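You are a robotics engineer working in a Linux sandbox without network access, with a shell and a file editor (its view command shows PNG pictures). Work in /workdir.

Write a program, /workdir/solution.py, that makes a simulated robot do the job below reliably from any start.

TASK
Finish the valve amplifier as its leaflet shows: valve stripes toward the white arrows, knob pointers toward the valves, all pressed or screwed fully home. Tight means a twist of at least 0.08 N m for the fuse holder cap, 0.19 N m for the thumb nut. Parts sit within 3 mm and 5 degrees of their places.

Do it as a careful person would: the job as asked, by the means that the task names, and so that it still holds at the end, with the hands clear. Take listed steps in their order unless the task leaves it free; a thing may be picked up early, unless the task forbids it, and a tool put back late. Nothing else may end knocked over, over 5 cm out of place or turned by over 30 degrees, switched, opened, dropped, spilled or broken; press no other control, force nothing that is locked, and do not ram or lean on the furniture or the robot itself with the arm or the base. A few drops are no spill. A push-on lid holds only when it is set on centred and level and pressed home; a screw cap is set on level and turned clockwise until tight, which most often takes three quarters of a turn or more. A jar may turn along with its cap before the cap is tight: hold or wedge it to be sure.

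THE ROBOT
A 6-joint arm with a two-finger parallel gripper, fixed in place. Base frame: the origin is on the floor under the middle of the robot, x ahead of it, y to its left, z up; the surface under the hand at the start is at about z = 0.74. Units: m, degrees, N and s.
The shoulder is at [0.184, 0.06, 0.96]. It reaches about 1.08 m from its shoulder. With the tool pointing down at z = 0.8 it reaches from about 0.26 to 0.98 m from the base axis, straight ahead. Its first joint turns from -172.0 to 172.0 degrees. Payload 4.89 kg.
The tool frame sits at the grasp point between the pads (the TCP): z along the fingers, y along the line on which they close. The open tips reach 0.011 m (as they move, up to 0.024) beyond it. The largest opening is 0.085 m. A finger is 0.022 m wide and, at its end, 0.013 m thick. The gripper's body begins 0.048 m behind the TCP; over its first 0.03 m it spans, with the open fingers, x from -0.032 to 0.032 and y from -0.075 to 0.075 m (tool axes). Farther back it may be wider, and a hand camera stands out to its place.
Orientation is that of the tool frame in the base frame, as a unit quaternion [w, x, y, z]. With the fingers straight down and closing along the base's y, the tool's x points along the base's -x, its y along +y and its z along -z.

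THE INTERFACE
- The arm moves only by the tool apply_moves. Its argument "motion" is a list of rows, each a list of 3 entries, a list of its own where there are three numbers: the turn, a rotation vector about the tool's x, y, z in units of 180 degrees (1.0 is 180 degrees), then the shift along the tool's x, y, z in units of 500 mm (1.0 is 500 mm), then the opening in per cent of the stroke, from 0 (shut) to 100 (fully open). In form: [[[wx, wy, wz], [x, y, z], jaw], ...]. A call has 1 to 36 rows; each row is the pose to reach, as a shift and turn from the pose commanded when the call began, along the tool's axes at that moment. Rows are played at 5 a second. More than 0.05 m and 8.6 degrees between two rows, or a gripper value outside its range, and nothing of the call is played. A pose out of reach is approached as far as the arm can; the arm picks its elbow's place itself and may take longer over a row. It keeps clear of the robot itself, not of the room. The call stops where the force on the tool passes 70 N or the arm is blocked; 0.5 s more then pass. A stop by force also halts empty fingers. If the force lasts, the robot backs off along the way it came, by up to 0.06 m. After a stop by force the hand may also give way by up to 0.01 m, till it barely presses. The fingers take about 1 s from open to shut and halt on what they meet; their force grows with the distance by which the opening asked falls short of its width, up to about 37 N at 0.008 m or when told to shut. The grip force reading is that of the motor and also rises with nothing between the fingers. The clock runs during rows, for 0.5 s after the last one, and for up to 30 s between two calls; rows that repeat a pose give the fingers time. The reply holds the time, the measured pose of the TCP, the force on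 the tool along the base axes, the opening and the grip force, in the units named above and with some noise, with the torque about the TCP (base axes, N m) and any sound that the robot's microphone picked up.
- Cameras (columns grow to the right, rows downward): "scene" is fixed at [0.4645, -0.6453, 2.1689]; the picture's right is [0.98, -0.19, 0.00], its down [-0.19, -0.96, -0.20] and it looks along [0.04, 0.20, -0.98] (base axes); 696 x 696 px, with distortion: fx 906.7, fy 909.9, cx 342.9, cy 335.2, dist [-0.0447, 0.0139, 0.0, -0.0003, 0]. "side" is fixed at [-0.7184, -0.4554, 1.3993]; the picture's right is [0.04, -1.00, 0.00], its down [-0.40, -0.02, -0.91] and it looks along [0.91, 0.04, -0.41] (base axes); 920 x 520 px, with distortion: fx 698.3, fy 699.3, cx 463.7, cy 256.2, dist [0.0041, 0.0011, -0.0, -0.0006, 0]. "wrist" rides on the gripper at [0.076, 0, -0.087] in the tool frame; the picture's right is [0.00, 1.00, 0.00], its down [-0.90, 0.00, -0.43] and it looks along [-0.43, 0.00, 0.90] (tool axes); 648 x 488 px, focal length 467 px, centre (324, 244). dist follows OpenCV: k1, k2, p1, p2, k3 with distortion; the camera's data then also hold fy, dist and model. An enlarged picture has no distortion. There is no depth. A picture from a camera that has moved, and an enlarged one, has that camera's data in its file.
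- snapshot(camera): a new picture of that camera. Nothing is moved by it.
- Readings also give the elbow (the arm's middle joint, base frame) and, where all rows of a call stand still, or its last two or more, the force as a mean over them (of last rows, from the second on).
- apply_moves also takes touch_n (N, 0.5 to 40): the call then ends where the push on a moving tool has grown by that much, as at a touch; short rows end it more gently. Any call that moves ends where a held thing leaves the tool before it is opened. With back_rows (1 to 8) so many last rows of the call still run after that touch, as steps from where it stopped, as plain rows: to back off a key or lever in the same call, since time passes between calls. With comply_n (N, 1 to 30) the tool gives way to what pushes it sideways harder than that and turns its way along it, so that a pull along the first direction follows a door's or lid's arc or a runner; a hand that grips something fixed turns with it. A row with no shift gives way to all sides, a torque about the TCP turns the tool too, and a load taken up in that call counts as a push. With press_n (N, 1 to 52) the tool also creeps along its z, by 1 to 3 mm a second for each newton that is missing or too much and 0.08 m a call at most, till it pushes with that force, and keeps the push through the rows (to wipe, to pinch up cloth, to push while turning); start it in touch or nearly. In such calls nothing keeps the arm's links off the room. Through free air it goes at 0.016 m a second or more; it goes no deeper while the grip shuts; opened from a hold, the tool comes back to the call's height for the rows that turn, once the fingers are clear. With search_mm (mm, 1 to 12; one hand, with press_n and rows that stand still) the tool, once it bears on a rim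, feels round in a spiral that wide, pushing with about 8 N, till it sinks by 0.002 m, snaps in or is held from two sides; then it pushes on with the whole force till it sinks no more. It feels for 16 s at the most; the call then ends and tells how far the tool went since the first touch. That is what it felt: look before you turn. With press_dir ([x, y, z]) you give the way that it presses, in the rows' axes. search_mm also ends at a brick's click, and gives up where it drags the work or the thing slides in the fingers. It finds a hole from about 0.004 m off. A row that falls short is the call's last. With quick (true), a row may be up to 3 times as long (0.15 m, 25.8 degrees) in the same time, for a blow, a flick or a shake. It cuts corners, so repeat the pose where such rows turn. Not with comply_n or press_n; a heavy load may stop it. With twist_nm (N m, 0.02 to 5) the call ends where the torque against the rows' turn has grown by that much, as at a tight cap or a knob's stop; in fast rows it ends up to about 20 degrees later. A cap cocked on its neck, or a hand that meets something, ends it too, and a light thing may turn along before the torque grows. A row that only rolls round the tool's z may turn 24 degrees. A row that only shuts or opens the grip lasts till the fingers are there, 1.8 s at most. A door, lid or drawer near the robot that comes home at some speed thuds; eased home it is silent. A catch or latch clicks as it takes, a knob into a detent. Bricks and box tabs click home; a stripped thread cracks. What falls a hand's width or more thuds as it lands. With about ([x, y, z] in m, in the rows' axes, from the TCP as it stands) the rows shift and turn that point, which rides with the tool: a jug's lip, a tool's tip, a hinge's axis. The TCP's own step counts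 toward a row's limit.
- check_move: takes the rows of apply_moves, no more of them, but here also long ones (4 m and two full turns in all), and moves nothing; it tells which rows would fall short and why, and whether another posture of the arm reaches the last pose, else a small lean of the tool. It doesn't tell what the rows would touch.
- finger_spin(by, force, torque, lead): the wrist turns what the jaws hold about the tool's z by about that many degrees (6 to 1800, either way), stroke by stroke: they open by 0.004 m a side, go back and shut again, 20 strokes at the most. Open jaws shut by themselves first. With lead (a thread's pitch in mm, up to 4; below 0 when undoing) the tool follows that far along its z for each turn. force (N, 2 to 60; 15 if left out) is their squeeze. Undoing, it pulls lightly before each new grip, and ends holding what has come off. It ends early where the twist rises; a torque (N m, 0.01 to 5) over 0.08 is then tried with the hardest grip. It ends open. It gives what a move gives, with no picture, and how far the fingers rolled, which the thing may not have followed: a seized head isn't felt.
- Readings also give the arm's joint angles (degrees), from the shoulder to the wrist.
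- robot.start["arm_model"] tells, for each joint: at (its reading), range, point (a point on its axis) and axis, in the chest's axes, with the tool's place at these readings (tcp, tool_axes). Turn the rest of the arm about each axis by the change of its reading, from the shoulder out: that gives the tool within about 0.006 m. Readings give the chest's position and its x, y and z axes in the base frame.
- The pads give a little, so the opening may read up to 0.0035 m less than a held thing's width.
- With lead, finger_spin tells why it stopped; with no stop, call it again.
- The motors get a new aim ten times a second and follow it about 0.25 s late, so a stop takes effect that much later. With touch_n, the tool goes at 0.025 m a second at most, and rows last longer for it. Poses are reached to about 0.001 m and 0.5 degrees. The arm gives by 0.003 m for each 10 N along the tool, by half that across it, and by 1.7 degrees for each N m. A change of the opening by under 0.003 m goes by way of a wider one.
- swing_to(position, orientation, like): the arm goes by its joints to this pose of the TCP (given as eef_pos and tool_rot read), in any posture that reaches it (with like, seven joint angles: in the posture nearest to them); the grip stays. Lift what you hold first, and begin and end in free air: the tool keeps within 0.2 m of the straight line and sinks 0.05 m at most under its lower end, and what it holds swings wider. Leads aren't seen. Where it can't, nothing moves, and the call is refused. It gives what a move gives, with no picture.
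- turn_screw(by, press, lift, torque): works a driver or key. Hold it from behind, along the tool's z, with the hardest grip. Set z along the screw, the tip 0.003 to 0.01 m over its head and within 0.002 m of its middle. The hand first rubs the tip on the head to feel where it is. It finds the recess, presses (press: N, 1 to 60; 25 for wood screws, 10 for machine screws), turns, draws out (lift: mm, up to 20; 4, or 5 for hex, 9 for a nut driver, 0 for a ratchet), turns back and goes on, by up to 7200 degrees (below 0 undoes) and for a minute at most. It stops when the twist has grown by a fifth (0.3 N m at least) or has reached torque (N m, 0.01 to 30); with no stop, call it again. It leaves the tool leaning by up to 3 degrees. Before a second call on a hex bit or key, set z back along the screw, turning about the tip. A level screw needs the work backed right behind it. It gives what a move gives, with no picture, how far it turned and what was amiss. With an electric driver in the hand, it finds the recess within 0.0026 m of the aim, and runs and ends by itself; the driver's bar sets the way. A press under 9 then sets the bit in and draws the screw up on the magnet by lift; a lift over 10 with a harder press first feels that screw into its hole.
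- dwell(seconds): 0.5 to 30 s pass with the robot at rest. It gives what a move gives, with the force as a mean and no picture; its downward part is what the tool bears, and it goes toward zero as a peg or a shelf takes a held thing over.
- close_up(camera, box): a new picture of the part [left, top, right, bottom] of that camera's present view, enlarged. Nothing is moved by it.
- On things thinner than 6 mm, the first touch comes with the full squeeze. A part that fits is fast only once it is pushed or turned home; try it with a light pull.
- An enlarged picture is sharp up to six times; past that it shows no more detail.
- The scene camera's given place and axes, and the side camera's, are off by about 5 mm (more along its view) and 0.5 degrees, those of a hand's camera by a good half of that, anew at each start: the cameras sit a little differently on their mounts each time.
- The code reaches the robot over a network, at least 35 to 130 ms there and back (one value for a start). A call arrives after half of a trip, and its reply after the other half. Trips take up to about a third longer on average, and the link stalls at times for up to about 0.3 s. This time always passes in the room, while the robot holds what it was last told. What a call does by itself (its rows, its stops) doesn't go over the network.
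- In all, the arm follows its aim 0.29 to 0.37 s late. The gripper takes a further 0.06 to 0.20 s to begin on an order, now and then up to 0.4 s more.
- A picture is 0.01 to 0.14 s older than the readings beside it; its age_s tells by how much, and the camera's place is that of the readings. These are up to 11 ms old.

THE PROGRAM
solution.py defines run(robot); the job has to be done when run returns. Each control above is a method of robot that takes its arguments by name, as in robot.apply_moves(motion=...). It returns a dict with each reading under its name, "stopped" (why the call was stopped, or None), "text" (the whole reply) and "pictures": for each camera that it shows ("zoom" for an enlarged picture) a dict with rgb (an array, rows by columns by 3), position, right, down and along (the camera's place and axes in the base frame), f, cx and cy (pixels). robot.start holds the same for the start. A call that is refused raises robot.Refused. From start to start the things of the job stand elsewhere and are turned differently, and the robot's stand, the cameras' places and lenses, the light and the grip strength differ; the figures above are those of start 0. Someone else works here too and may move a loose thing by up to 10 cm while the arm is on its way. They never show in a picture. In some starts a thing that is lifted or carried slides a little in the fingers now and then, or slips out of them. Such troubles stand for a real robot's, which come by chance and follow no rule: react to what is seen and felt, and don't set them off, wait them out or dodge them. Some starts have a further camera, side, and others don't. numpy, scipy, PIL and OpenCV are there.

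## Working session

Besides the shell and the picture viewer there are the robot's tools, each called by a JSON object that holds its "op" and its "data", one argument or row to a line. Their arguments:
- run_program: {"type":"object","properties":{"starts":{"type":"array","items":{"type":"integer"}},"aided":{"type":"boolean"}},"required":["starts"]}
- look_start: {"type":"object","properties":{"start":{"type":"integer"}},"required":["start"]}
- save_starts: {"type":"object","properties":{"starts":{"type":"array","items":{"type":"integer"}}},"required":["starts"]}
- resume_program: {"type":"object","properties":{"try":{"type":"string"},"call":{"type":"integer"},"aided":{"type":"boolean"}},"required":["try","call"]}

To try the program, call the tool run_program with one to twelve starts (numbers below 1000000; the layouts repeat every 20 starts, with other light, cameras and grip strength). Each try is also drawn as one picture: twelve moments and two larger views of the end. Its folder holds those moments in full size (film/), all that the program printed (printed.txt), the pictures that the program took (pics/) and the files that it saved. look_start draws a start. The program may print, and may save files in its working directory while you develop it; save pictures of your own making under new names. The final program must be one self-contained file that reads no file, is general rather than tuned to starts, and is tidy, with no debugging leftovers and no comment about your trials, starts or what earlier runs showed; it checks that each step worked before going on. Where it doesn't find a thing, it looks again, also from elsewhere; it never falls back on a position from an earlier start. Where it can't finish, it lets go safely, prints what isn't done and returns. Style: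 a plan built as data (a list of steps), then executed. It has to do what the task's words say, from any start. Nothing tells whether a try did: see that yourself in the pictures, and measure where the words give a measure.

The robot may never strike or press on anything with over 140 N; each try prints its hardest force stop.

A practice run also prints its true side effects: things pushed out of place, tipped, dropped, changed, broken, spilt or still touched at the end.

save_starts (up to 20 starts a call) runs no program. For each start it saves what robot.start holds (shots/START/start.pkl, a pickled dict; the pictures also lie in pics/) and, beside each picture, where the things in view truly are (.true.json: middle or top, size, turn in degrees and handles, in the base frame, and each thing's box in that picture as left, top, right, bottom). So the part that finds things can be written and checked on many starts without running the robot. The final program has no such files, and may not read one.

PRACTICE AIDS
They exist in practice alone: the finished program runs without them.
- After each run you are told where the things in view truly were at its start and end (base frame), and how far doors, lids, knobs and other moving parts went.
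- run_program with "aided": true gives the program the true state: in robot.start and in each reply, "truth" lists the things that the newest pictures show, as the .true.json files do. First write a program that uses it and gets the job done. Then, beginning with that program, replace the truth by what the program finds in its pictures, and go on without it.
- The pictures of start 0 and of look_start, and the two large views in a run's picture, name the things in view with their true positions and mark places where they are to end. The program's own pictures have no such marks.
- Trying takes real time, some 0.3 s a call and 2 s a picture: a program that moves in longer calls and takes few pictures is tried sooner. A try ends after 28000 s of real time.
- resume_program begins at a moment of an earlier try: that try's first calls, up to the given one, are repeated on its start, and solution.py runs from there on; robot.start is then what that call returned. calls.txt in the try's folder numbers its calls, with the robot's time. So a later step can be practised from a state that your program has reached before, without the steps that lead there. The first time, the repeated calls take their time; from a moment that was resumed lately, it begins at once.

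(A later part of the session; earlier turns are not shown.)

View /tmp/a.png

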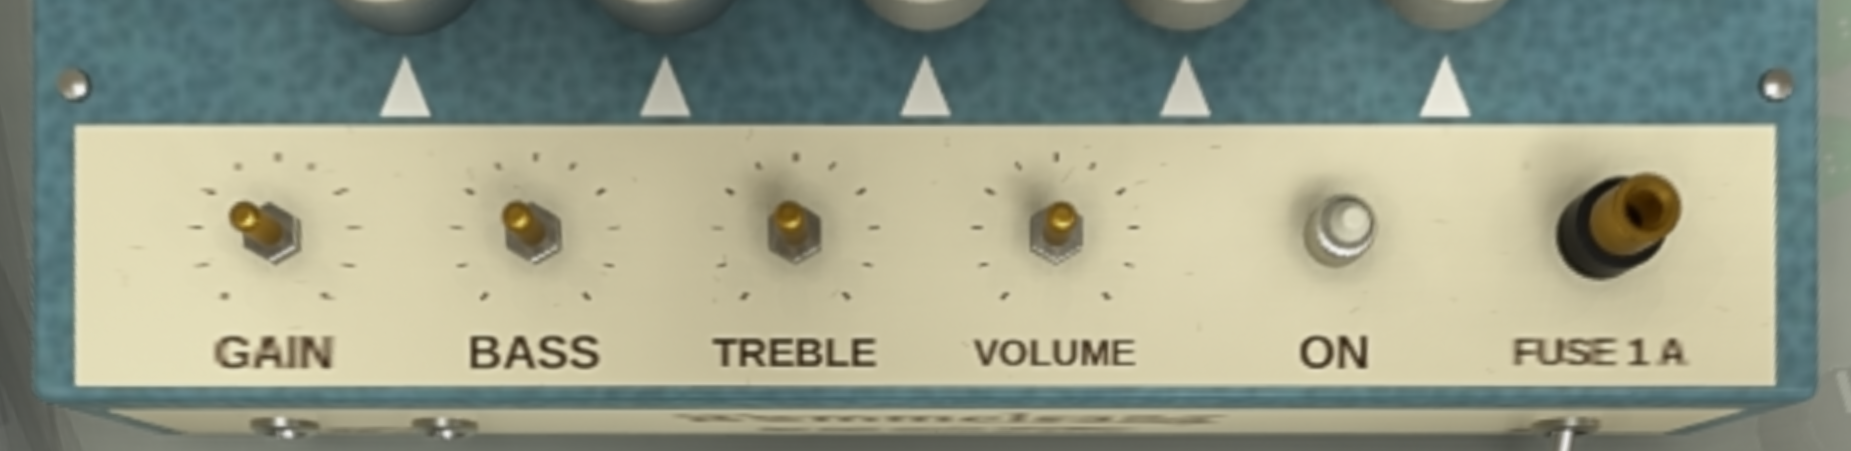

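```bash
cd /workdir; ls; ls src dev runs; wc -l src/*.py dev/*.py; cat src/a_base.py src/b_chassis.py
```

```text
dev
pics
runs
shots
solution.py
src
start0
dev:
ba0.py
common.py
dbg.py
lib0.py
lib1.py
mont.py
show.py
t_bias.py
t_cal.py
t_leaf.py
t_spot.py
tri1.py
tri2.py
vis0.py
x3.npy
x_survey.py

runs:
002_start3
003_start3
004_start3
005_start3
006_start3
007_start3
008_start3
009_start3
010_start3
011_start0
011_start1
011_start2
011_start4
012_start12
012_start13
012_start16
012_start18
012_start2
012_start5
012_start7
012_start9

src:
a_base.py
b_chassis.py
c_parts.py
d_room.py
e_arm.py
  148 src/a_base.py
   85 src/b_chassis.py
  346 src/c_parts.py
   56 src/d_room.py
  166 src/e_arm.py
   50 dev/ba0.py
   12 dev/common.py
   15 dev/dbg.py
   26 dev/lib0.py
   81 dev/lib1.py
   15 dev/mont.py
   16 dev/show.py
   15 dev/t_bias.py
   12 dev/t_cal.py
   28 dev/t_leaf.py
   10 dev/t_spot.py
   31 dev/tri1.py
   19 dev/tri2.py
   32 dev/vis0.py
   47 dev/x_survey.py
 1210 total
"""Assembles the valve amplifier as its leaflet shows.

Lengths are in millimetres and angles in degrees. The chassis frame has its origin on the table
under the middle socket, x along the row of sockets (left to right) and y toward the back.
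A heading is the direction in which the hand camera looks while the fingers point down.
"""
import cv2
import numpy as np
from scipy import ndimage
from scipy.optimize import least_squares, minimize
from scipy.spatial.transform import Rotation

UP = np.array([0.0, 0.0, 1.0])
TABLE_GUESS = 740.0

DECK = 62.0
SOCKET_TOP = 76.0
SOCKETS = [(52.0 * k, 0.0) for k in range(-2, 3)]
SHAFTS = [(-130.0 + 52.0 * k, -57.0) for k in range(4)]
LAMP = (82.0, -57.0)
HOLDER = (135.0, -57.0)
POSTS = [(-150.0, 0.0), (150.0, 0.0)]
POST_SHOULDER = 186.0
POST_TOP = 203.0


class Trouble(Exception):
    """A step did not work."""


# ---------------------------------------------------------------- geometry

def wrap(angle):
    return (angle + 180.0) % 360.0 - 180.0


def rot_z(angle):
    c, s = np.cos(np.radians(angle)), np.sin(np.radians(angle))
    return np.array([[c, -s, 0.0], [s, c, 0.0], [0.0, 0.0, 1.0]])


def direction(angle):
    return rot_z(angle)[:, 0]


def bearing(vector):
    return float(np.degrees(np.arctan2(vector[1], vector[0])))


def pointing_down(heading, lean=0.0):
    """Tool axes for a heading; a positive lean turns the camera toward looking straight down."""
    return rot_z(heading) @ np.diag([-1.0, 1.0, -1.0]) @ Rotation.from_euler('y', lean, degrees=True).as_matrix()


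def at_height(point, z):
    return np.array([point[0], point[1], z], float)


def apart(a, b):
    return float(np.hypot(a[0] - b[0], a[1] - b[1]))


class Frame:
    """An upright frame: an origin and a turn about the vertical."""

    def __init__(self, origin, yaw):
        self.origin, self.yaw = np.array(origin, float), float(yaw)
        self.axes = rot_z(yaw)

    def world(self, x, y, z=0.0):
        return self.origin + np.stack(np.broadcast_arrays(x, y, z), -1) @ self.axes.T

    def local(self, points):
        return (np.asarray(points) - self.origin) @ self.axes


class View:
    """A picture with its camera. `mount` corrects the camera's given place (shift, then turn)."""

    def __init__(self, picture, mount=np.zeros(6)):
        self.picture = picture
        self.rgb = np.ascontiguousarray(picture['rgb'])
        u, _, v = np.linalg.svd(np.array([picture['right'], picture['down'], picture['along']]).T)
        self.given_axes = u @ v
        self.given_place = 1000.0 * np.array(picture['position'])
        self.focal = np.array([picture['f'], picture.get('fy') or picture['f']])
        self.centre = np.array([picture['cx'], picture['cy']]) - 0.5
        self.dist = picture.get('dist')
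        self.clear = np.ones(self.rgb.shape[:2], np.uint8)
        self.remount(mount)

    def remount(self, mount):
        self.place = self.given_place + self.given_axes @ mount[:3]
        self.axes = self.given_axes @ Rotation.from_rotvec(mount[3:6], degrees=True).as_matrix()

    def pixels(self, points):
        local = (np.asarray(points) - self.place) @ self.axes
        flat = local[..., :2] / np.maximum(local[..., 2:], 1e-3)
        if self.dist is not None:
            k1, k2, p1, p2, k3 = self.dist
            x, y = flat[..., 0], flat[..., 1]
            r = np.minimum(x * x + y * y, 1.0)
            gain = 1 + r * (k1 + r * (k2 + r * k3))
            flat = np.stack([x * gain + 2 * p1 * x * y + p2 * (r + 2 * x * x),
                             y * gain + p1 * (r + 2 * y * y) + 2 * p2 * x * y], -1)
        return flat * self.focal + self.centre

    def sees(self, points, margin=0.0):
        size = np.array(self.rgb.shape[1::-1]) - 1
        pixels = self.pixels(points)
        return ((pixels >= margin) & (pixels <= size - margin)).all(-1)

    def shows(self, points):
        """Whether points are in the picture and not known to be covered."""
        pixels = np.clip(np.rint(self.pixels(points)), 0, np.array(self.clear.shape[::-1]) - 1).astype(int)
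        return self.sees(points) & (self.clear[pixels[..., 1], pixels[..., 0]] > 0)

    def grain(self, point):
        """Millimetres to a pixel at that point."""
        return float((np.asarray(point) - self.place) @ self.axes[:, 2] / self.focal[0])

    def colours(self, points, image=None):
        """The picture's values at points in space, in an array of the points' shape."""
        image = self.rgb if image is None else image
        pixels = self.pixels(points).astype(np.float32)
        flat = pixels.reshape(-1, pixels.shape[-2], 2)
        values = cv2.remap(image, flat[..., 0], flat[..., 1], cv2.INTER_LINEAR, borderMode=cv2.BORDER_REPLICATE)
        return values.reshape(pixels.shape[:-1] + image.shape[2:]).astype(np.float32)

    def smoothed(self, point, blur):
        """The picture, blurred by that many millimetres at the point's distance."""
        sigma = max(blur / abs(self.grain(point)), 0.3)
        return cv2.GaussianBlur(self.rgb.astype(np.float32), (0, 0), sigma)


def grid(half_x, half_y, step):
    nx, ny = int(round(half_x / step)), int(round(half_y / step))
    return np.meshgrid(np.arange(-nx, nx + 1) * step, np.arange(-ny, ny + 1) * step)


def peak(scores):
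    """The highest score of a map and its place (column, row) from the map's middle, between cells."""
    row, col = np.unravel_index(np.argmax(scores), scores.shape)
    place = np.array([col - (scores.shape[1] - 1) / 2, row - (scores.shape[0] - 1) / 2])
    for k, line, i in ((0, scores[row], col), (1, scores[:, col], row)):
        if 0 < i < len(line) - 1:
            place[k] += 0.5 * (line[i + 1] - line[i - 1]) / max(2 * line[i] - line[i - 1] - line[i + 1], 1e-9)
    return float(scores[row, col]), place


# ---------------------------------------------------------------- finding the chassis

PIN_HOLES = 8.67 * np.array([direction(22.5 + 45.0 * k) for k in range(8)])


def deck_pattern(x, y):
    """The bare chassis from above."""
    image = np.empty(x.shape + (3,), np.float32)
    image[:] = (130, 135, 125)
    image[(abs(x) < 180) & (y > -89) & (y < 101)] = (55, 95, 110)
    image[(abs(x) < 170) & (y > -87) & (y < -35)] = (225, 215, 175)
    image[(y > 49) & (y < 101) & (((x > -150) & (x < -50)) | ((x > 45) & (x < 150)))] = (25, 25, 25)
    for sx, sy in SOCKETS:
        image[np.hypot(x - sx, y - sy) < 16] = (205, 205, 195)
    return cv2.GaussianBlur(image, (0, 0), 0.8)


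def spot_chassis(view):
    """How well the chassis is matched anywhere on the table, and its rough frame."""
    step, level = 5.0, TABLE_GUESS + DECK + 5
    middle = view.place + view.axes[:, 2] * (level - view.place[2]) / view.axes[2, 2]
    image = view.smoothed(middle, 2.5)
    pattern = deck_pattern(*grid(190, 110, step))
    x, y = grid(750, 750, step)

    def match(yaw):
        frame = Frame(middle, yaw)
        points = frame.world(x, y)
        plan = view.colours(points, image)
        seen = view.sees(points)
        plan[~seen] = np.median(plan[seen], 0)
        plan += np.random.default_rng(0).normal(0, 3, plan.shape).astype(np.float32)
        score, place = peak(cv2.matchTemplate(plan, pattern, cv2.TM_CCOEFF_NORMED))
        return score, yaw, frame.world(*(place * step), TABLE_GUESS - level)

    _, yaw, _ = max((match(yaw) for yaw in range(0, 360, 8)), key=lambda m: m[0])
    score, yaw, origin = max((match(yaw + turn) for turn in range(-5, 6)), key=lambda m: m[0])
    return score, Frame(origin, wrap(yaw))


def pin_holes(view, chassis, reach):
    """Pin holes of the empty sockets: their places on the chassis and in the picture."""
    step = 0.25
    x, y = grid(13, 13, step)
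    pattern = np.ones(x.shape, np.float32)
    for hole in PIN_HOLES:
        pattern -= np.clip((1.4 - np.hypot(x - hole[0], y - hole[1])) / 0.5 + 0.5, 0, 1)
    ring = ((np.hypot(x, y) > 6.5) & (np.hypot(x, y) < 13)).astype(np.float32)
    wide_x, wide_y = grid(13 + reach, 13 + reach, step)
    near_x, near_y = grid(2.5, 2.5, step)
    near = np.hypot(near_x, near_y)
    places, pixels = [], []
    for sx, sy in SOCKETS:
        if not view.sees(chassis.world(sx + x[::104, ::104], sy + y[::104, ::104], SOCKET_TOP)).all():
            continue
        grey = view.colours(chassis.world(sx + wide_x, sy + wide_y, SOCKET_TOP)).mean(2)
        score, place = peak(np.nan_to_num(cv2.matchTemplate(grey, pattern, cv2.TM_CCOEFF_NORMED, mask=ring), posinf=0))
        if score < 0.62:
            continue
        for hole in PIN_HOLES:
            spot = np.array([sx, sy]) + place * step + hole[:2]
            for _ in range(3):
                patch = view.colours(chassis.world(spot[0] + near_x, spot[1] + near_y, SOCKET_TOP)).mean(2)
                light, dark = np.median(patch[(near > 2.0) & (near < 2.5)]), patch[near < 0.8].min()
                weight = np.clip((light - patch) / max(light - dark, 1.0) - 0.3, 0, 0.4) * (near < 2.25) + 1e-9
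                spot += np.array([(weight * near_x).sum(), (weight * near_y).sum()]) / weight.sum()
            places.append((sx + hole[0], sy + hole[1], SOCKET_TOP))
            pixels.append(view.pixels(chassis.world(*spot, SOCKET_TOP)))
    return np.reshape(places, (-1, 3)), np.reshape(pixels, (-1, 2))


def adjust(views, sightings, chassis):
    """The chassis frame and the camera's mount that fit all sightings, and the misfit in millimetres."""
    def misfit(values):
        frame, errors = Frame(values[6:9], values[9]), []
        for view, (places, pixels) in zip(views, sightings):
            view.remount(values[:6])
            errors.append(((view.pixels(frame.world(*places.T)) - pixels) * view.grain(chassis.origin)).ravel())
        return np.concatenate(errors + [values[:3] * 0.05, values[3:6] * 0.5, [(values[8] - TABLE_GUESS) * 0.02]])

    fit = least_squares(misfit, np.r_[np.zeros(6), chassis.origin, chassis.yaw], x_scale='jac', loss='soft_l1', f_scale=0.3)
    error = float(np.sqrt(np.mean(misfit(fit.x) ** 2)))
    return Frame(fit.x[6:9], fit.x[9]), fit.x[:6], error
```

```bash
cd /workdir; cat src/c_parts.py
```

```text
# ---------------------------------------------------------------- finding the parts

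class Kind:
    """A kind of round part.

    outline: (radius, height) of the rings that make its silhouette.
    rims: (radius, height, share) of further visible edges; share is the part of the ring that shows.
    tint: ranges of brightness, redness and yellowness.
    """

    def __init__(self, name, radius, height, outline=(), rims=(), tint=None):
        self.name, self.radius, self.height = name, radius, height
        self.outline, self.rims, self.tint = outline, rims, tint


KNOB_OUTLINE = ((12.0, 0.0), (12.0, 17.0), (10.5, 19.0))
RED_KNOB = Kind('red knob', 12.0, 19.0, KNOB_OUTLINE, tint=((-9, 9), (0.55, 9), (-0.25, 0.3)))
BLACK_KNOB = Kind('black knob', 12.0, 19.0, KNOB_OUTLINE, tint=((-9, -0.55), (-0.15, 0.15), (-0.2, 0.1)))
JEWEL = Kind('lamp jewel', 10.0, 20.0, ((9.5, 3.0), (9.5, 11.0), (8.2, 15.5), (4.7, 19.0)), tint=((-9, 9), (-9, -0.6), (0.2, 9)))
CAP = Kind('fuse holder cap', 11.0, 30.0, ((11.0, 0.0), (11.0, 29.0)), tint=((-9, 9), (0.17, 0.58), (0.05, 0.5)))
NUT = Kind('thumb nut', 12.5, 14.0, ((12.0, 4.0), (12.0, 14.0)), ((3.5, 14.0, 1.0),), tint=((-9, 9), (0.0, 0.55), (0.52, 9)))
CAN = Kind('shield can', 19.0, 84.0, rims=((18.5, 84.0, 1.0), (8.0, 84.0, 1.0)), tint=((-9, 9), (-0.15, 0.18), (-0.25, 0.15)))
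SHORT_VALVE = Kind('short valve', 15.0, 64.0, rims=((15.0, 0.0, 0.45), (15.0, 19.0, 0.45)))
TALL_VALVE = Kind('tall valve', 16.0, 86.0, rims=((16.0, 0.0, 0.45), (16.0, 19.0, 0.45)))
RECTIFIER = Kind('rectifier valve', 21.0, 98.0, rims=((16.5, 0.0, 0.45), (16.5, 19.0, 0.45)))
FUSE = Kind('fuse', 3.0, 32.0, rims=((3.0, 32.0, 1.0),))
LOOSE_KINDS = (RED_KNOB, BLACK_KNOB, JEWEL, CAP, NUT, CAN)


def tints(rgb, grey):
    """Log brightness, redness and yellowness of colours, against the table's grey."""
    logs = np.log((rgb + 6.0) / (grey + 6.0))
    return logs.mean(-1), logs[..., 0] - logs[..., 1], logs[..., 1] - logs[..., 2]


def table_grey(view):
    """The colour of the table: the commonest pale, nearly neutral one."""
    rgb = view.rgb[::4, ::4].reshape(-1, 3).astype(np.float32)
    high, low = rgb.max(1), rgb.min(1)
    neutral = (low > 0.72 * high) & (high > 65) & (high < 250)
    return np.median(rgb[neutral], 0) if neutral.sum() > 50 else np.full(3, 130.0, np.float32)


def likeness(rgb, grey, tint):
    """From 0 to 1, how well colours lie within a tint's ranges."""
    result = 1.0
    for value, (low, high), soft in zip(tints(rgb, grey), tint, (0.25, 0.1, 0.1)):
        result = result * np.clip(np.minimum(value - low, high - value) / soft + 0.5, 0, 1)
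    return result.astype(np.float32)


def ring_kernel(inner, outer, step, wave=None):
    x, y = grid(outer + step, outer + step, step)
    radius = np.hypot(x, y)
    kernel = np.clip(np.minimum(radius - inner, outer - radius) / step + 0.5, 0, 1)
    kernel /= kernel.sum()
    return (kernel if wave is None else kernel * wave(2 * np.arctan2(y, x))).astype(np.float32)


def round_edges(plan, radius, step):
    """For each cell of a plan view, how well edges follow a circle around it (up to 1)."""
    logs = np.log(plan + 6.0)
    dx, dy = (cv2.Sobel(logs, cv2.CV_32F, *axis) / (8 * step) for axis in ((1, 0), (0, 1)))
    xx, yy, xy = (dx * dx).mean(2), (dy * dy).mean(2), (dx * dy).mean(2)
    power = xx + yy + 0.015 ** 2
    return sum(cv2.filter2D(part / power, -1, ring_kernel(radius - 1.2, radius + 1.2, step, wave))
               for part, wave in ((xx - yy, np.cos), (2 * xy, np.sin)))


def evidence(view, kind, frame, x, y, step):
    """For each spot of a grid on the table, how much it looks as if the part stood there."""
    image = view.smoothed(frame.origin, 0.5)
    grey = table_grey(view)
    match = likeness(image, grey, kind.tint)
    top = view.colours(frame.world(x, y, kind.height - 1), image)
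    if kind is CAN:
        rings = [round_edges(top, radius, step) for radius, _, _ in kind.rims]
        plain = cv2.filter2D(view.colours(frame.world(x, y, kind.height), match), -1, ring_kernel(0, 17, step))
        return np.sqrt(np.clip(rings[0], 0, 1) * np.clip(rings[1], 0, 1)) * 1.6 * plain
    levels = [view.colours(frame.world(x, y, share * kind.height), match) for share in (0.25, 0.5, 0.85)]
    inside = cv2.filter2D(np.mean(levels, 0), -1, ring_kernel(-1, 0.8 * kind.radius, step))
    around = cv2.filter2D(levels[1], -1, ring_kernel(kind.radius + 4, kind.radius + 11, step))
    if kind is BLACK_KNOB:
        rim = cv2.filter2D(view.colours(frame.world(x, y, kind.height - 2), match), -1, ring_kernel(9.5, 12.0, step))
        neutral = cv2.filter2D(likeness(top, grey, CAN.tint), -1, ring_kernel(-1, 9, step))
        shape = np.clip(round_edges(top, 11.5, step) / 0.55, 0, 1)
        return (np.maximum(inside, 0.5 * (rim + shape)) - around) * neutral * (0.5 + 0.5 * shape)
    return inside - 1.3 * around


def cover(view, corners):
    """Marks what lies behind a convex body as unseen."""
    ahead = (corners - view.place) @ view.axes[:, 2] > 20
    if ahead.sum() >= 3:
        pixels = np.clip(view.pixels(corners[ahead]), -3e4, 3e4).astype(np.int32)
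        cv2.fillConvexPoly(view.clear, cv2.convexHull(pixels), 0)


def box_corners(low, high):
    return np.array(np.meshgrid(*zip(low, high))).reshape(3, -1).T


def candidates(views, kind, frame, half_x, half_y):
    """Likely places of a part around the frame's origin, the best first, as (score, place)."""
    step = 1.0 if kind in (CAN, BLACK_KNOB) else 2.0
    x, y = grid(half_x, half_y, step)
    middle = frame.world(x, y, 0.9 * kind.height)
    total, weight = 0.0, 0.0
    for view in views:
        seen = cv2.filter2D(view.shows(middle).astype(np.float32), -1, ring_kernel(-1, kind.radius, step)) ** 3
        total, weight = total + seen * evidence(view, kind, frame, x, y, step), weight + seen
    score = total / (weight + 0.12)
    rows, cols = np.nonzero((score == ndimage.maximum_filter(score, int(24 / step) + 1)) & (score > 0.3))
    return sorted(((float(score[r, c]), frame.world(x[r, c], y[r, c])) for r, c in zip(rows, cols)), key=lambda c: -c[0])


def ring_points(base, axes, radius, height, angles):
    angles = np.radians(angles)
    return base + np.stack(np.broadcast_arrays(radius * np.cos(angles), radius * np.sin(angles), height), -1) @ axes.T


def contour(view, kind, base, axes):
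    """Points along the edges that the part shows to the camera, and a second point a little farther along each."""
    points, onward = [], []
    if kind.outline:
        cloud = np.vstack([ring_points(base, axes, r, z, np.arange(0, 360, 7.5)) for r, z in kind.outline])
        loop = cloud[cv2.convexHull(view.pixels(cloud).astype(np.float32), returnPoints=False)[:, 0]]
        loop = np.vstack([loop, loop[:1]])
        run = np.r_[0, np.cumsum(np.linalg.norm(np.diff(view.pixels(loop), axis=0), axis=1))]
        for shift, store in ((0.0, points), (0.003, onward)):
            marks = (np.arange(80) / 80 + shift) * run[-1]
            store.append(np.stack([np.interp(marks, run, loop[:, k]) for k in range(3)], -1))
    facing = bearing((view.place - base) @ axes)
    for radius, height, share in kind.rims:
        angles = facing + np.linspace(-180, 180, int(50 * share), endpoint=False) * share
        points.append(ring_points(base, axes, radius, height, angles))
        onward.append(ring_points(base, axes, radius, height, angles + 1))
    return np.vstack(points), np.vstack(onward)


def edge_fit(view, points, onward, ways, reach, expected=0.0):
    """Shifts a set of edge points along two ways until they lie on the picture's edges.

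    Gives the strength of the edges (0 to 1) and the shift. `expected` favours small shifts.
    """
    along = view.pixels(onward) - view.pixels(points)
    normals = (along[:, ::-1] * [1, -1] / np.linalg.norm(along, axis=1, keepdims=True)).astype(np.float32)
    shown = view.shows(points)
    if shown.mean() < 0.3:
        return 0.0, np.zeros(3)
    points, normals = points[shown], normals[shown]
    grain = view.grain(points.mean(0))
    shift, score = np.zeros(3), 0.0
    for span, step, blur in ((reach, 0.5, 0.45), (0.8, 0.1, 0.2)):
        image = np.log(view.smoothed(points.mean(0), max(blur, 0.6 * grain)) + 10.0)
        a, b = grid(span, span, step)
        offsets = shift + a.reshape(-1, 1) * ways[0] + b.reshape(-1, 1) * ways[1]
        pixels = view.pixels(points + offsets[:, None]).astype(np.float32)
        gap = normals * np.float32(max(1.5 * blur / grain, 1.0))
        near, far = (cv2.remap(image, *np.moveaxis(pixels + side * gap, -1, 0), cv2.INTER_LINEAR,
                               borderMode=cv2.BORDER_REPLICATE) for side in (-1, 1))
        contrast = np.sqrt(((near - far) ** 2).mean(-1))
        scores = (contrast / (contrast + 0.2)).mean(1) - expected * np.linalg.norm(offsets, axis=1)
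        score, place = peak(scores.reshape(a.shape))
        shift = shift + step * (place[0] * ways[0] + place[1] * ways[1])
    return score, shift


def pinpoint(view, kind, base, reach=4.0):
    """The exact place of a part that stands near `base`, and the strength of its edges."""
    score, shift = edge_fit(view, *contour(view, kind, base, np.eye(3)), np.eye(3), reach)
    return score, base + shift


def match_plan(view, image, pattern, half_x, half_y, around, reach, height, turns, step):
    """Searches a flat pattern at a height, near a frame. Gives the score and the pattern's frame."""
    template = cv2.GaussianBlur(pattern(*grid(half_x, half_y, step)).astype(np.float32), (0, 0), 0.7)
    image = cv2.GaussianBlur(image, (0, 0), 0.4 * step / view.grain(around.origin))
    x, y = grid(half_x + reach, half_y + reach, step)
    best = (-1.0, around)
    for turn in turns:
        frame = Frame(around.origin, around.yaw + turn)
        points = frame.world(x, y, height)
        plan, shown = view.colours(points, image), view.shows(points)
        if shown.any():
            plan[~shown] = np.median(plan[shown])
            plan += np.random.default_rng(0).normal(0, 0.04, plan.shape).astype(np.float32)
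            score, place = peak(cv2.matchTemplate(plan, template, cv2.TM_CCOEFF_NORMED))
            best = max(best, (score, Frame(frame.world(*(place * step)), frame.yaw)), key=lambda m: m[0])
    return best


def fit_frame(view, frame, points, onward):
    """Moves and turns a frame a little until each half of its edges lies on the picture's edges."""
    for reach in (5.0, 1.0):
        ends, shifts, scores = [], [], []
        for half in (points[:, 0] < np.median(points[:, 0]), points[:, 0] >= np.median(points[:, 0])):
            score, shift = edge_fit(view, frame.world(*points[half].T), frame.world(*onward[half].T), frame.axes.T, reach)
            ends.append(points[half, 0].mean())
            shifts.append(shift @ frame.axes)
            scores.append(score)
        slope = (shifts[1][1] - shifts[0][1]) / (ends[1] - ends[0])
        along = np.average([shifts[0][0], shifts[1][0]], weights=np.square(scores) + 1e-6)
        frame = Frame(frame.world(along, shifts[0][1] - slope * ends[0]), frame.yaw + np.degrees(slope))
    return min(scores), frame


def line_points(*segments):
    """Edge points along straight segments, each with a point a little farther along."""
    points, onward = [], []
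    for start, end in np.array(segments, float):
        count = max(int(np.linalg.norm(end - start) / 4), 2)
        marks = start + (np.arange(count)[:, None] + 0.5) / count * (end - start)
        points.append(marks)
        onward.append(marks + 0.01 * (end - start))
    return np.vstack(points), np.vstack(onward)


RACK_TOP = 20.0
RACK_SPAN = (-183.0, 142.0)
RACK_SEATS = (-112.0, -56.0, 0.0, 56.0, 112.0)
RACK_FUSE = -164.0


RACK_TINT = ((-1.1, 0.1), (-0.12, 0.12), (-0.25, -0.05))
RACK_EDGES = line_points(*[((RACK_SPAN[0], y, RACK_TOP), (RACK_SPAN[1], y, RACK_TOP)) for y in (-30, 30)],
                         *[((x, -30, RACK_TOP), (x, 30, RACK_TOP)) for x in RACK_SPAN for _ in range(3)])


def rack_pattern(x, y):
    image = np.where((x > RACK_SPAN[0]) & (x < RACK_SPAN[1]) & (abs(y) < 30), 1.0, 0.0)
    for seat in RACK_SEATS:
        image[np.hypot(x - seat, y) < 20] = 0.35
    return image


def find_rack(view, around):
    """The rack's frame: its origin is under the middle valve, its x points away from the fuse."""
    image = likeness(view.smoothed(around.origin, 1.0), table_grey(view), RACK_TINT)
    score, frame = match_plan(view, image, rack_pattern, 200, 42, around, 200, RACK_TOP, range(-45, 46, 3), 4.0)
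    score, frame = match_plan(view, image, rack_pattern, 200, 42, frame, 8, RACK_TOP, np.arange(-2, 2.1, 0.5), 2.0)
    return score, fit_frame(view, frame, *RACK_EDGES)[1]


def valve_kind(views, base):
    """Tells a valve by the colour of its base; None if the seat is empty."""
    samples = []
    for view in views:
        facing = bearing(view.place - base) + np.arange(-50, 51, 10)
        points = np.stack([ring_points(base, np.eye(3), 15.0, z, facing) for z in (5, 9, 13)])
        if view.shows(points).all():
            samples.append([np.median(value) for value in tints(view.colours(points), table_grey(view))])
    if not samples:
        return None
    bright, red, yellow = np.mean(samples, 0)
    return SHORT_VALVE if red > 0.3 else RECTIFIER if yellow > 0.1 and bright > -1.0 else TALL_VALVE if bright < -0.75 else None


def ridge(values, gap):
    """By how much each column stands out from those `gap` to either side, in most rows."""
    sides = np.maximum(np.roll(values, gap, 1), np.roll(values, -gap, 1))
    return ndimage.gaussian_filter1d(np.median(values - sides, 0), gap / 4, mode='wrap')


def mark_angle(profile, values, gap):
    """The strength and the middle, in degrees, of the light mark that a profile shows."""
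    top = int(np.argmax(profile))
    near = np.arange(-gap, gap + 1)
    light = np.median(values[:, (top + near) % 360], 0)
    light = light - np.linspace(light[0], light[-1], len(light))
    weight = np.clip(light / max(light.max(), 1e-6) - 0.25, 0, 0.5) + 1e-9
    return float(profile[top]), top + float(weight @ near / weight.sum())


def stripe(view, kind, base, axes=np.eye(3)):
    """The strength and the direction, in the given axes, of the white stripe on a valve's base."""
    angles = np.arange(360.0)
    points = np.stack([ring_points(base, axes, kind.rims[0][0] + 0.2, z, angles) for z in np.linspace(4, 15, 9)])
    values = np.log(view.colours(points, view.smoothed(base, 0.2)).min(-1) + 15.0)
    facing = abs(wrap(angles - bearing((view.place - base) @ axes))) < 62
    return mark_angle(ridge(values, 11) * (facing & view.shows(points).all(0)), values, 11)


def pointer(view, base, axes=np.eye(3)):
    """The strength and the direction, in the given axes, of the white line on a knob."""
    points = np.stack([ring_points(base, axes, r, 19.1, np.arange(360.0)) for r in np.linspace(5.5, 9.5, 9)])
    values = np.log(view.colours(points, view.smoothed(base, 0.15)).min(-1) + 15.0)
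    return mark_angle(ridge(values, 18), values, 18)


GUARD_TOP = 14.0
GUARD_SLOTS = np.arange(-120.0, 121.0, 16.0)
GUARD_EDGES = line_points(*[((x + side, -15, GUARD_TOP), (x + side, 15, GUARD_TOP)) for x in GUARD_SLOTS for side in (-3, 3)],
                          *[((x - 2.5, y, GUARD_TOP), (x + 2.5, y, GUARD_TOP)) for x in GUARD_SLOTS for y in (-17, 17)],
                          *[((-165, y, GUARD_TOP), (165, y, GUARD_TOP)) for y in (-27, 27)])


def guard_pattern(x, y):
    image = np.where((abs(x) < 168) & (abs(y) < 27), 0.35, 0.0)
    image[(abs(x) < 124) & (abs(abs(x) % 16 - 8) < 3) & (abs(y) < 17)] = -0.9
    image[np.hypot(abs(x) - 150, y) < 3.8] = -0.9
    return image


def find_guard(view, around, reach, turns):
    image = np.log(view.rgb.mean(2, dtype=np.float32) + 10.0)
    _, frame = match_plan(view, image, guard_pattern, 180, 38, around, reach, GUARD_TOP, turns, 2.0)
    score, frame = match_plan(view, image, guard_pattern, 180, 38, frame, 20, GUARD_TOP, np.arange(-2, 2.1, 0.5), 1.0)
    return score, fit_frame(view, frame, *GUARD_EDGES)[1]


LEAFLET_LEAN = 30.0


def leaflet_points(x, s):
    """Points of the leaflet in its own frame; s runs up the sheet."""
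    return np.stack(np.broadcast_arrays(x, s * np.sin(np.radians(LEAFLET_LEAN)), s * np.cos(np.radians(LEAFLET_LEAN))), -1)


def find_leaflet(views, chassis):
    """The frame of the leaflet's lower edge, from its white margin and its two large dark pictures."""
    x, s = (a.ravel() for a in np.meshgrid(np.arange(-224.0, 225.0, 14.0), np.r_[-18.0, -4.0, np.arange(4.0, 100.0, 13.0)]))
    shade = np.where((abs(x) < 210) & (s > 0), 1.0, 0.3)
    shade[(x > 68) & (x < 192) & (s > 12) & (s < 76)] = -0.6
    shade[(abs(x + 20) < 45) & (s > 18) & (s < 76)] = -0.6
    sheet = leaflet_points(x, np.maximum(s, 0)) + np.minimum(s, 0)[:, None] * [0, 1, 0]
    images = [np.log(view.smoothed(chassis.world(0, 250), 5.0).mean(2) + 10.0) for view in views]

    def best(around, reach_x, reach_y, step, turns):
        found = []
        for turn in turns:
            origins = around.world(*(a.ravel() for a in grid(reach_x, reach_y, step)))
            points = origins[:, None] + sheet @ rot_z(around.yaw + turn).T
            total = 0.0
            for view, image in zip(views, images):
                shown = view.shows(points)
                count = shown.sum(1, keepdims=True) + 1e-6
                a, b = ((v - (v * shown).sum(1, keepdims=True) / count) * shown for v in (view.colours(points, image), shade))
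                total = total + (a * b).sum(1) / np.sqrt((a * a).sum(1) * (b * b).sum(1) + 1.0) * np.sqrt(count[:, 0] / len(x))
            found.append((total.max(), Frame(origins[np.argmax(total)], around.yaw + turn)))
        return max(found, key=lambda f: f[0])

    _, frame = best(Frame(chassis.world(0, 260), chassis.yaw), 240, 150, 15.0, range(-32, 33, 4))
    return best(frame, 15, 15, 3.0, range(-4, 5))
```

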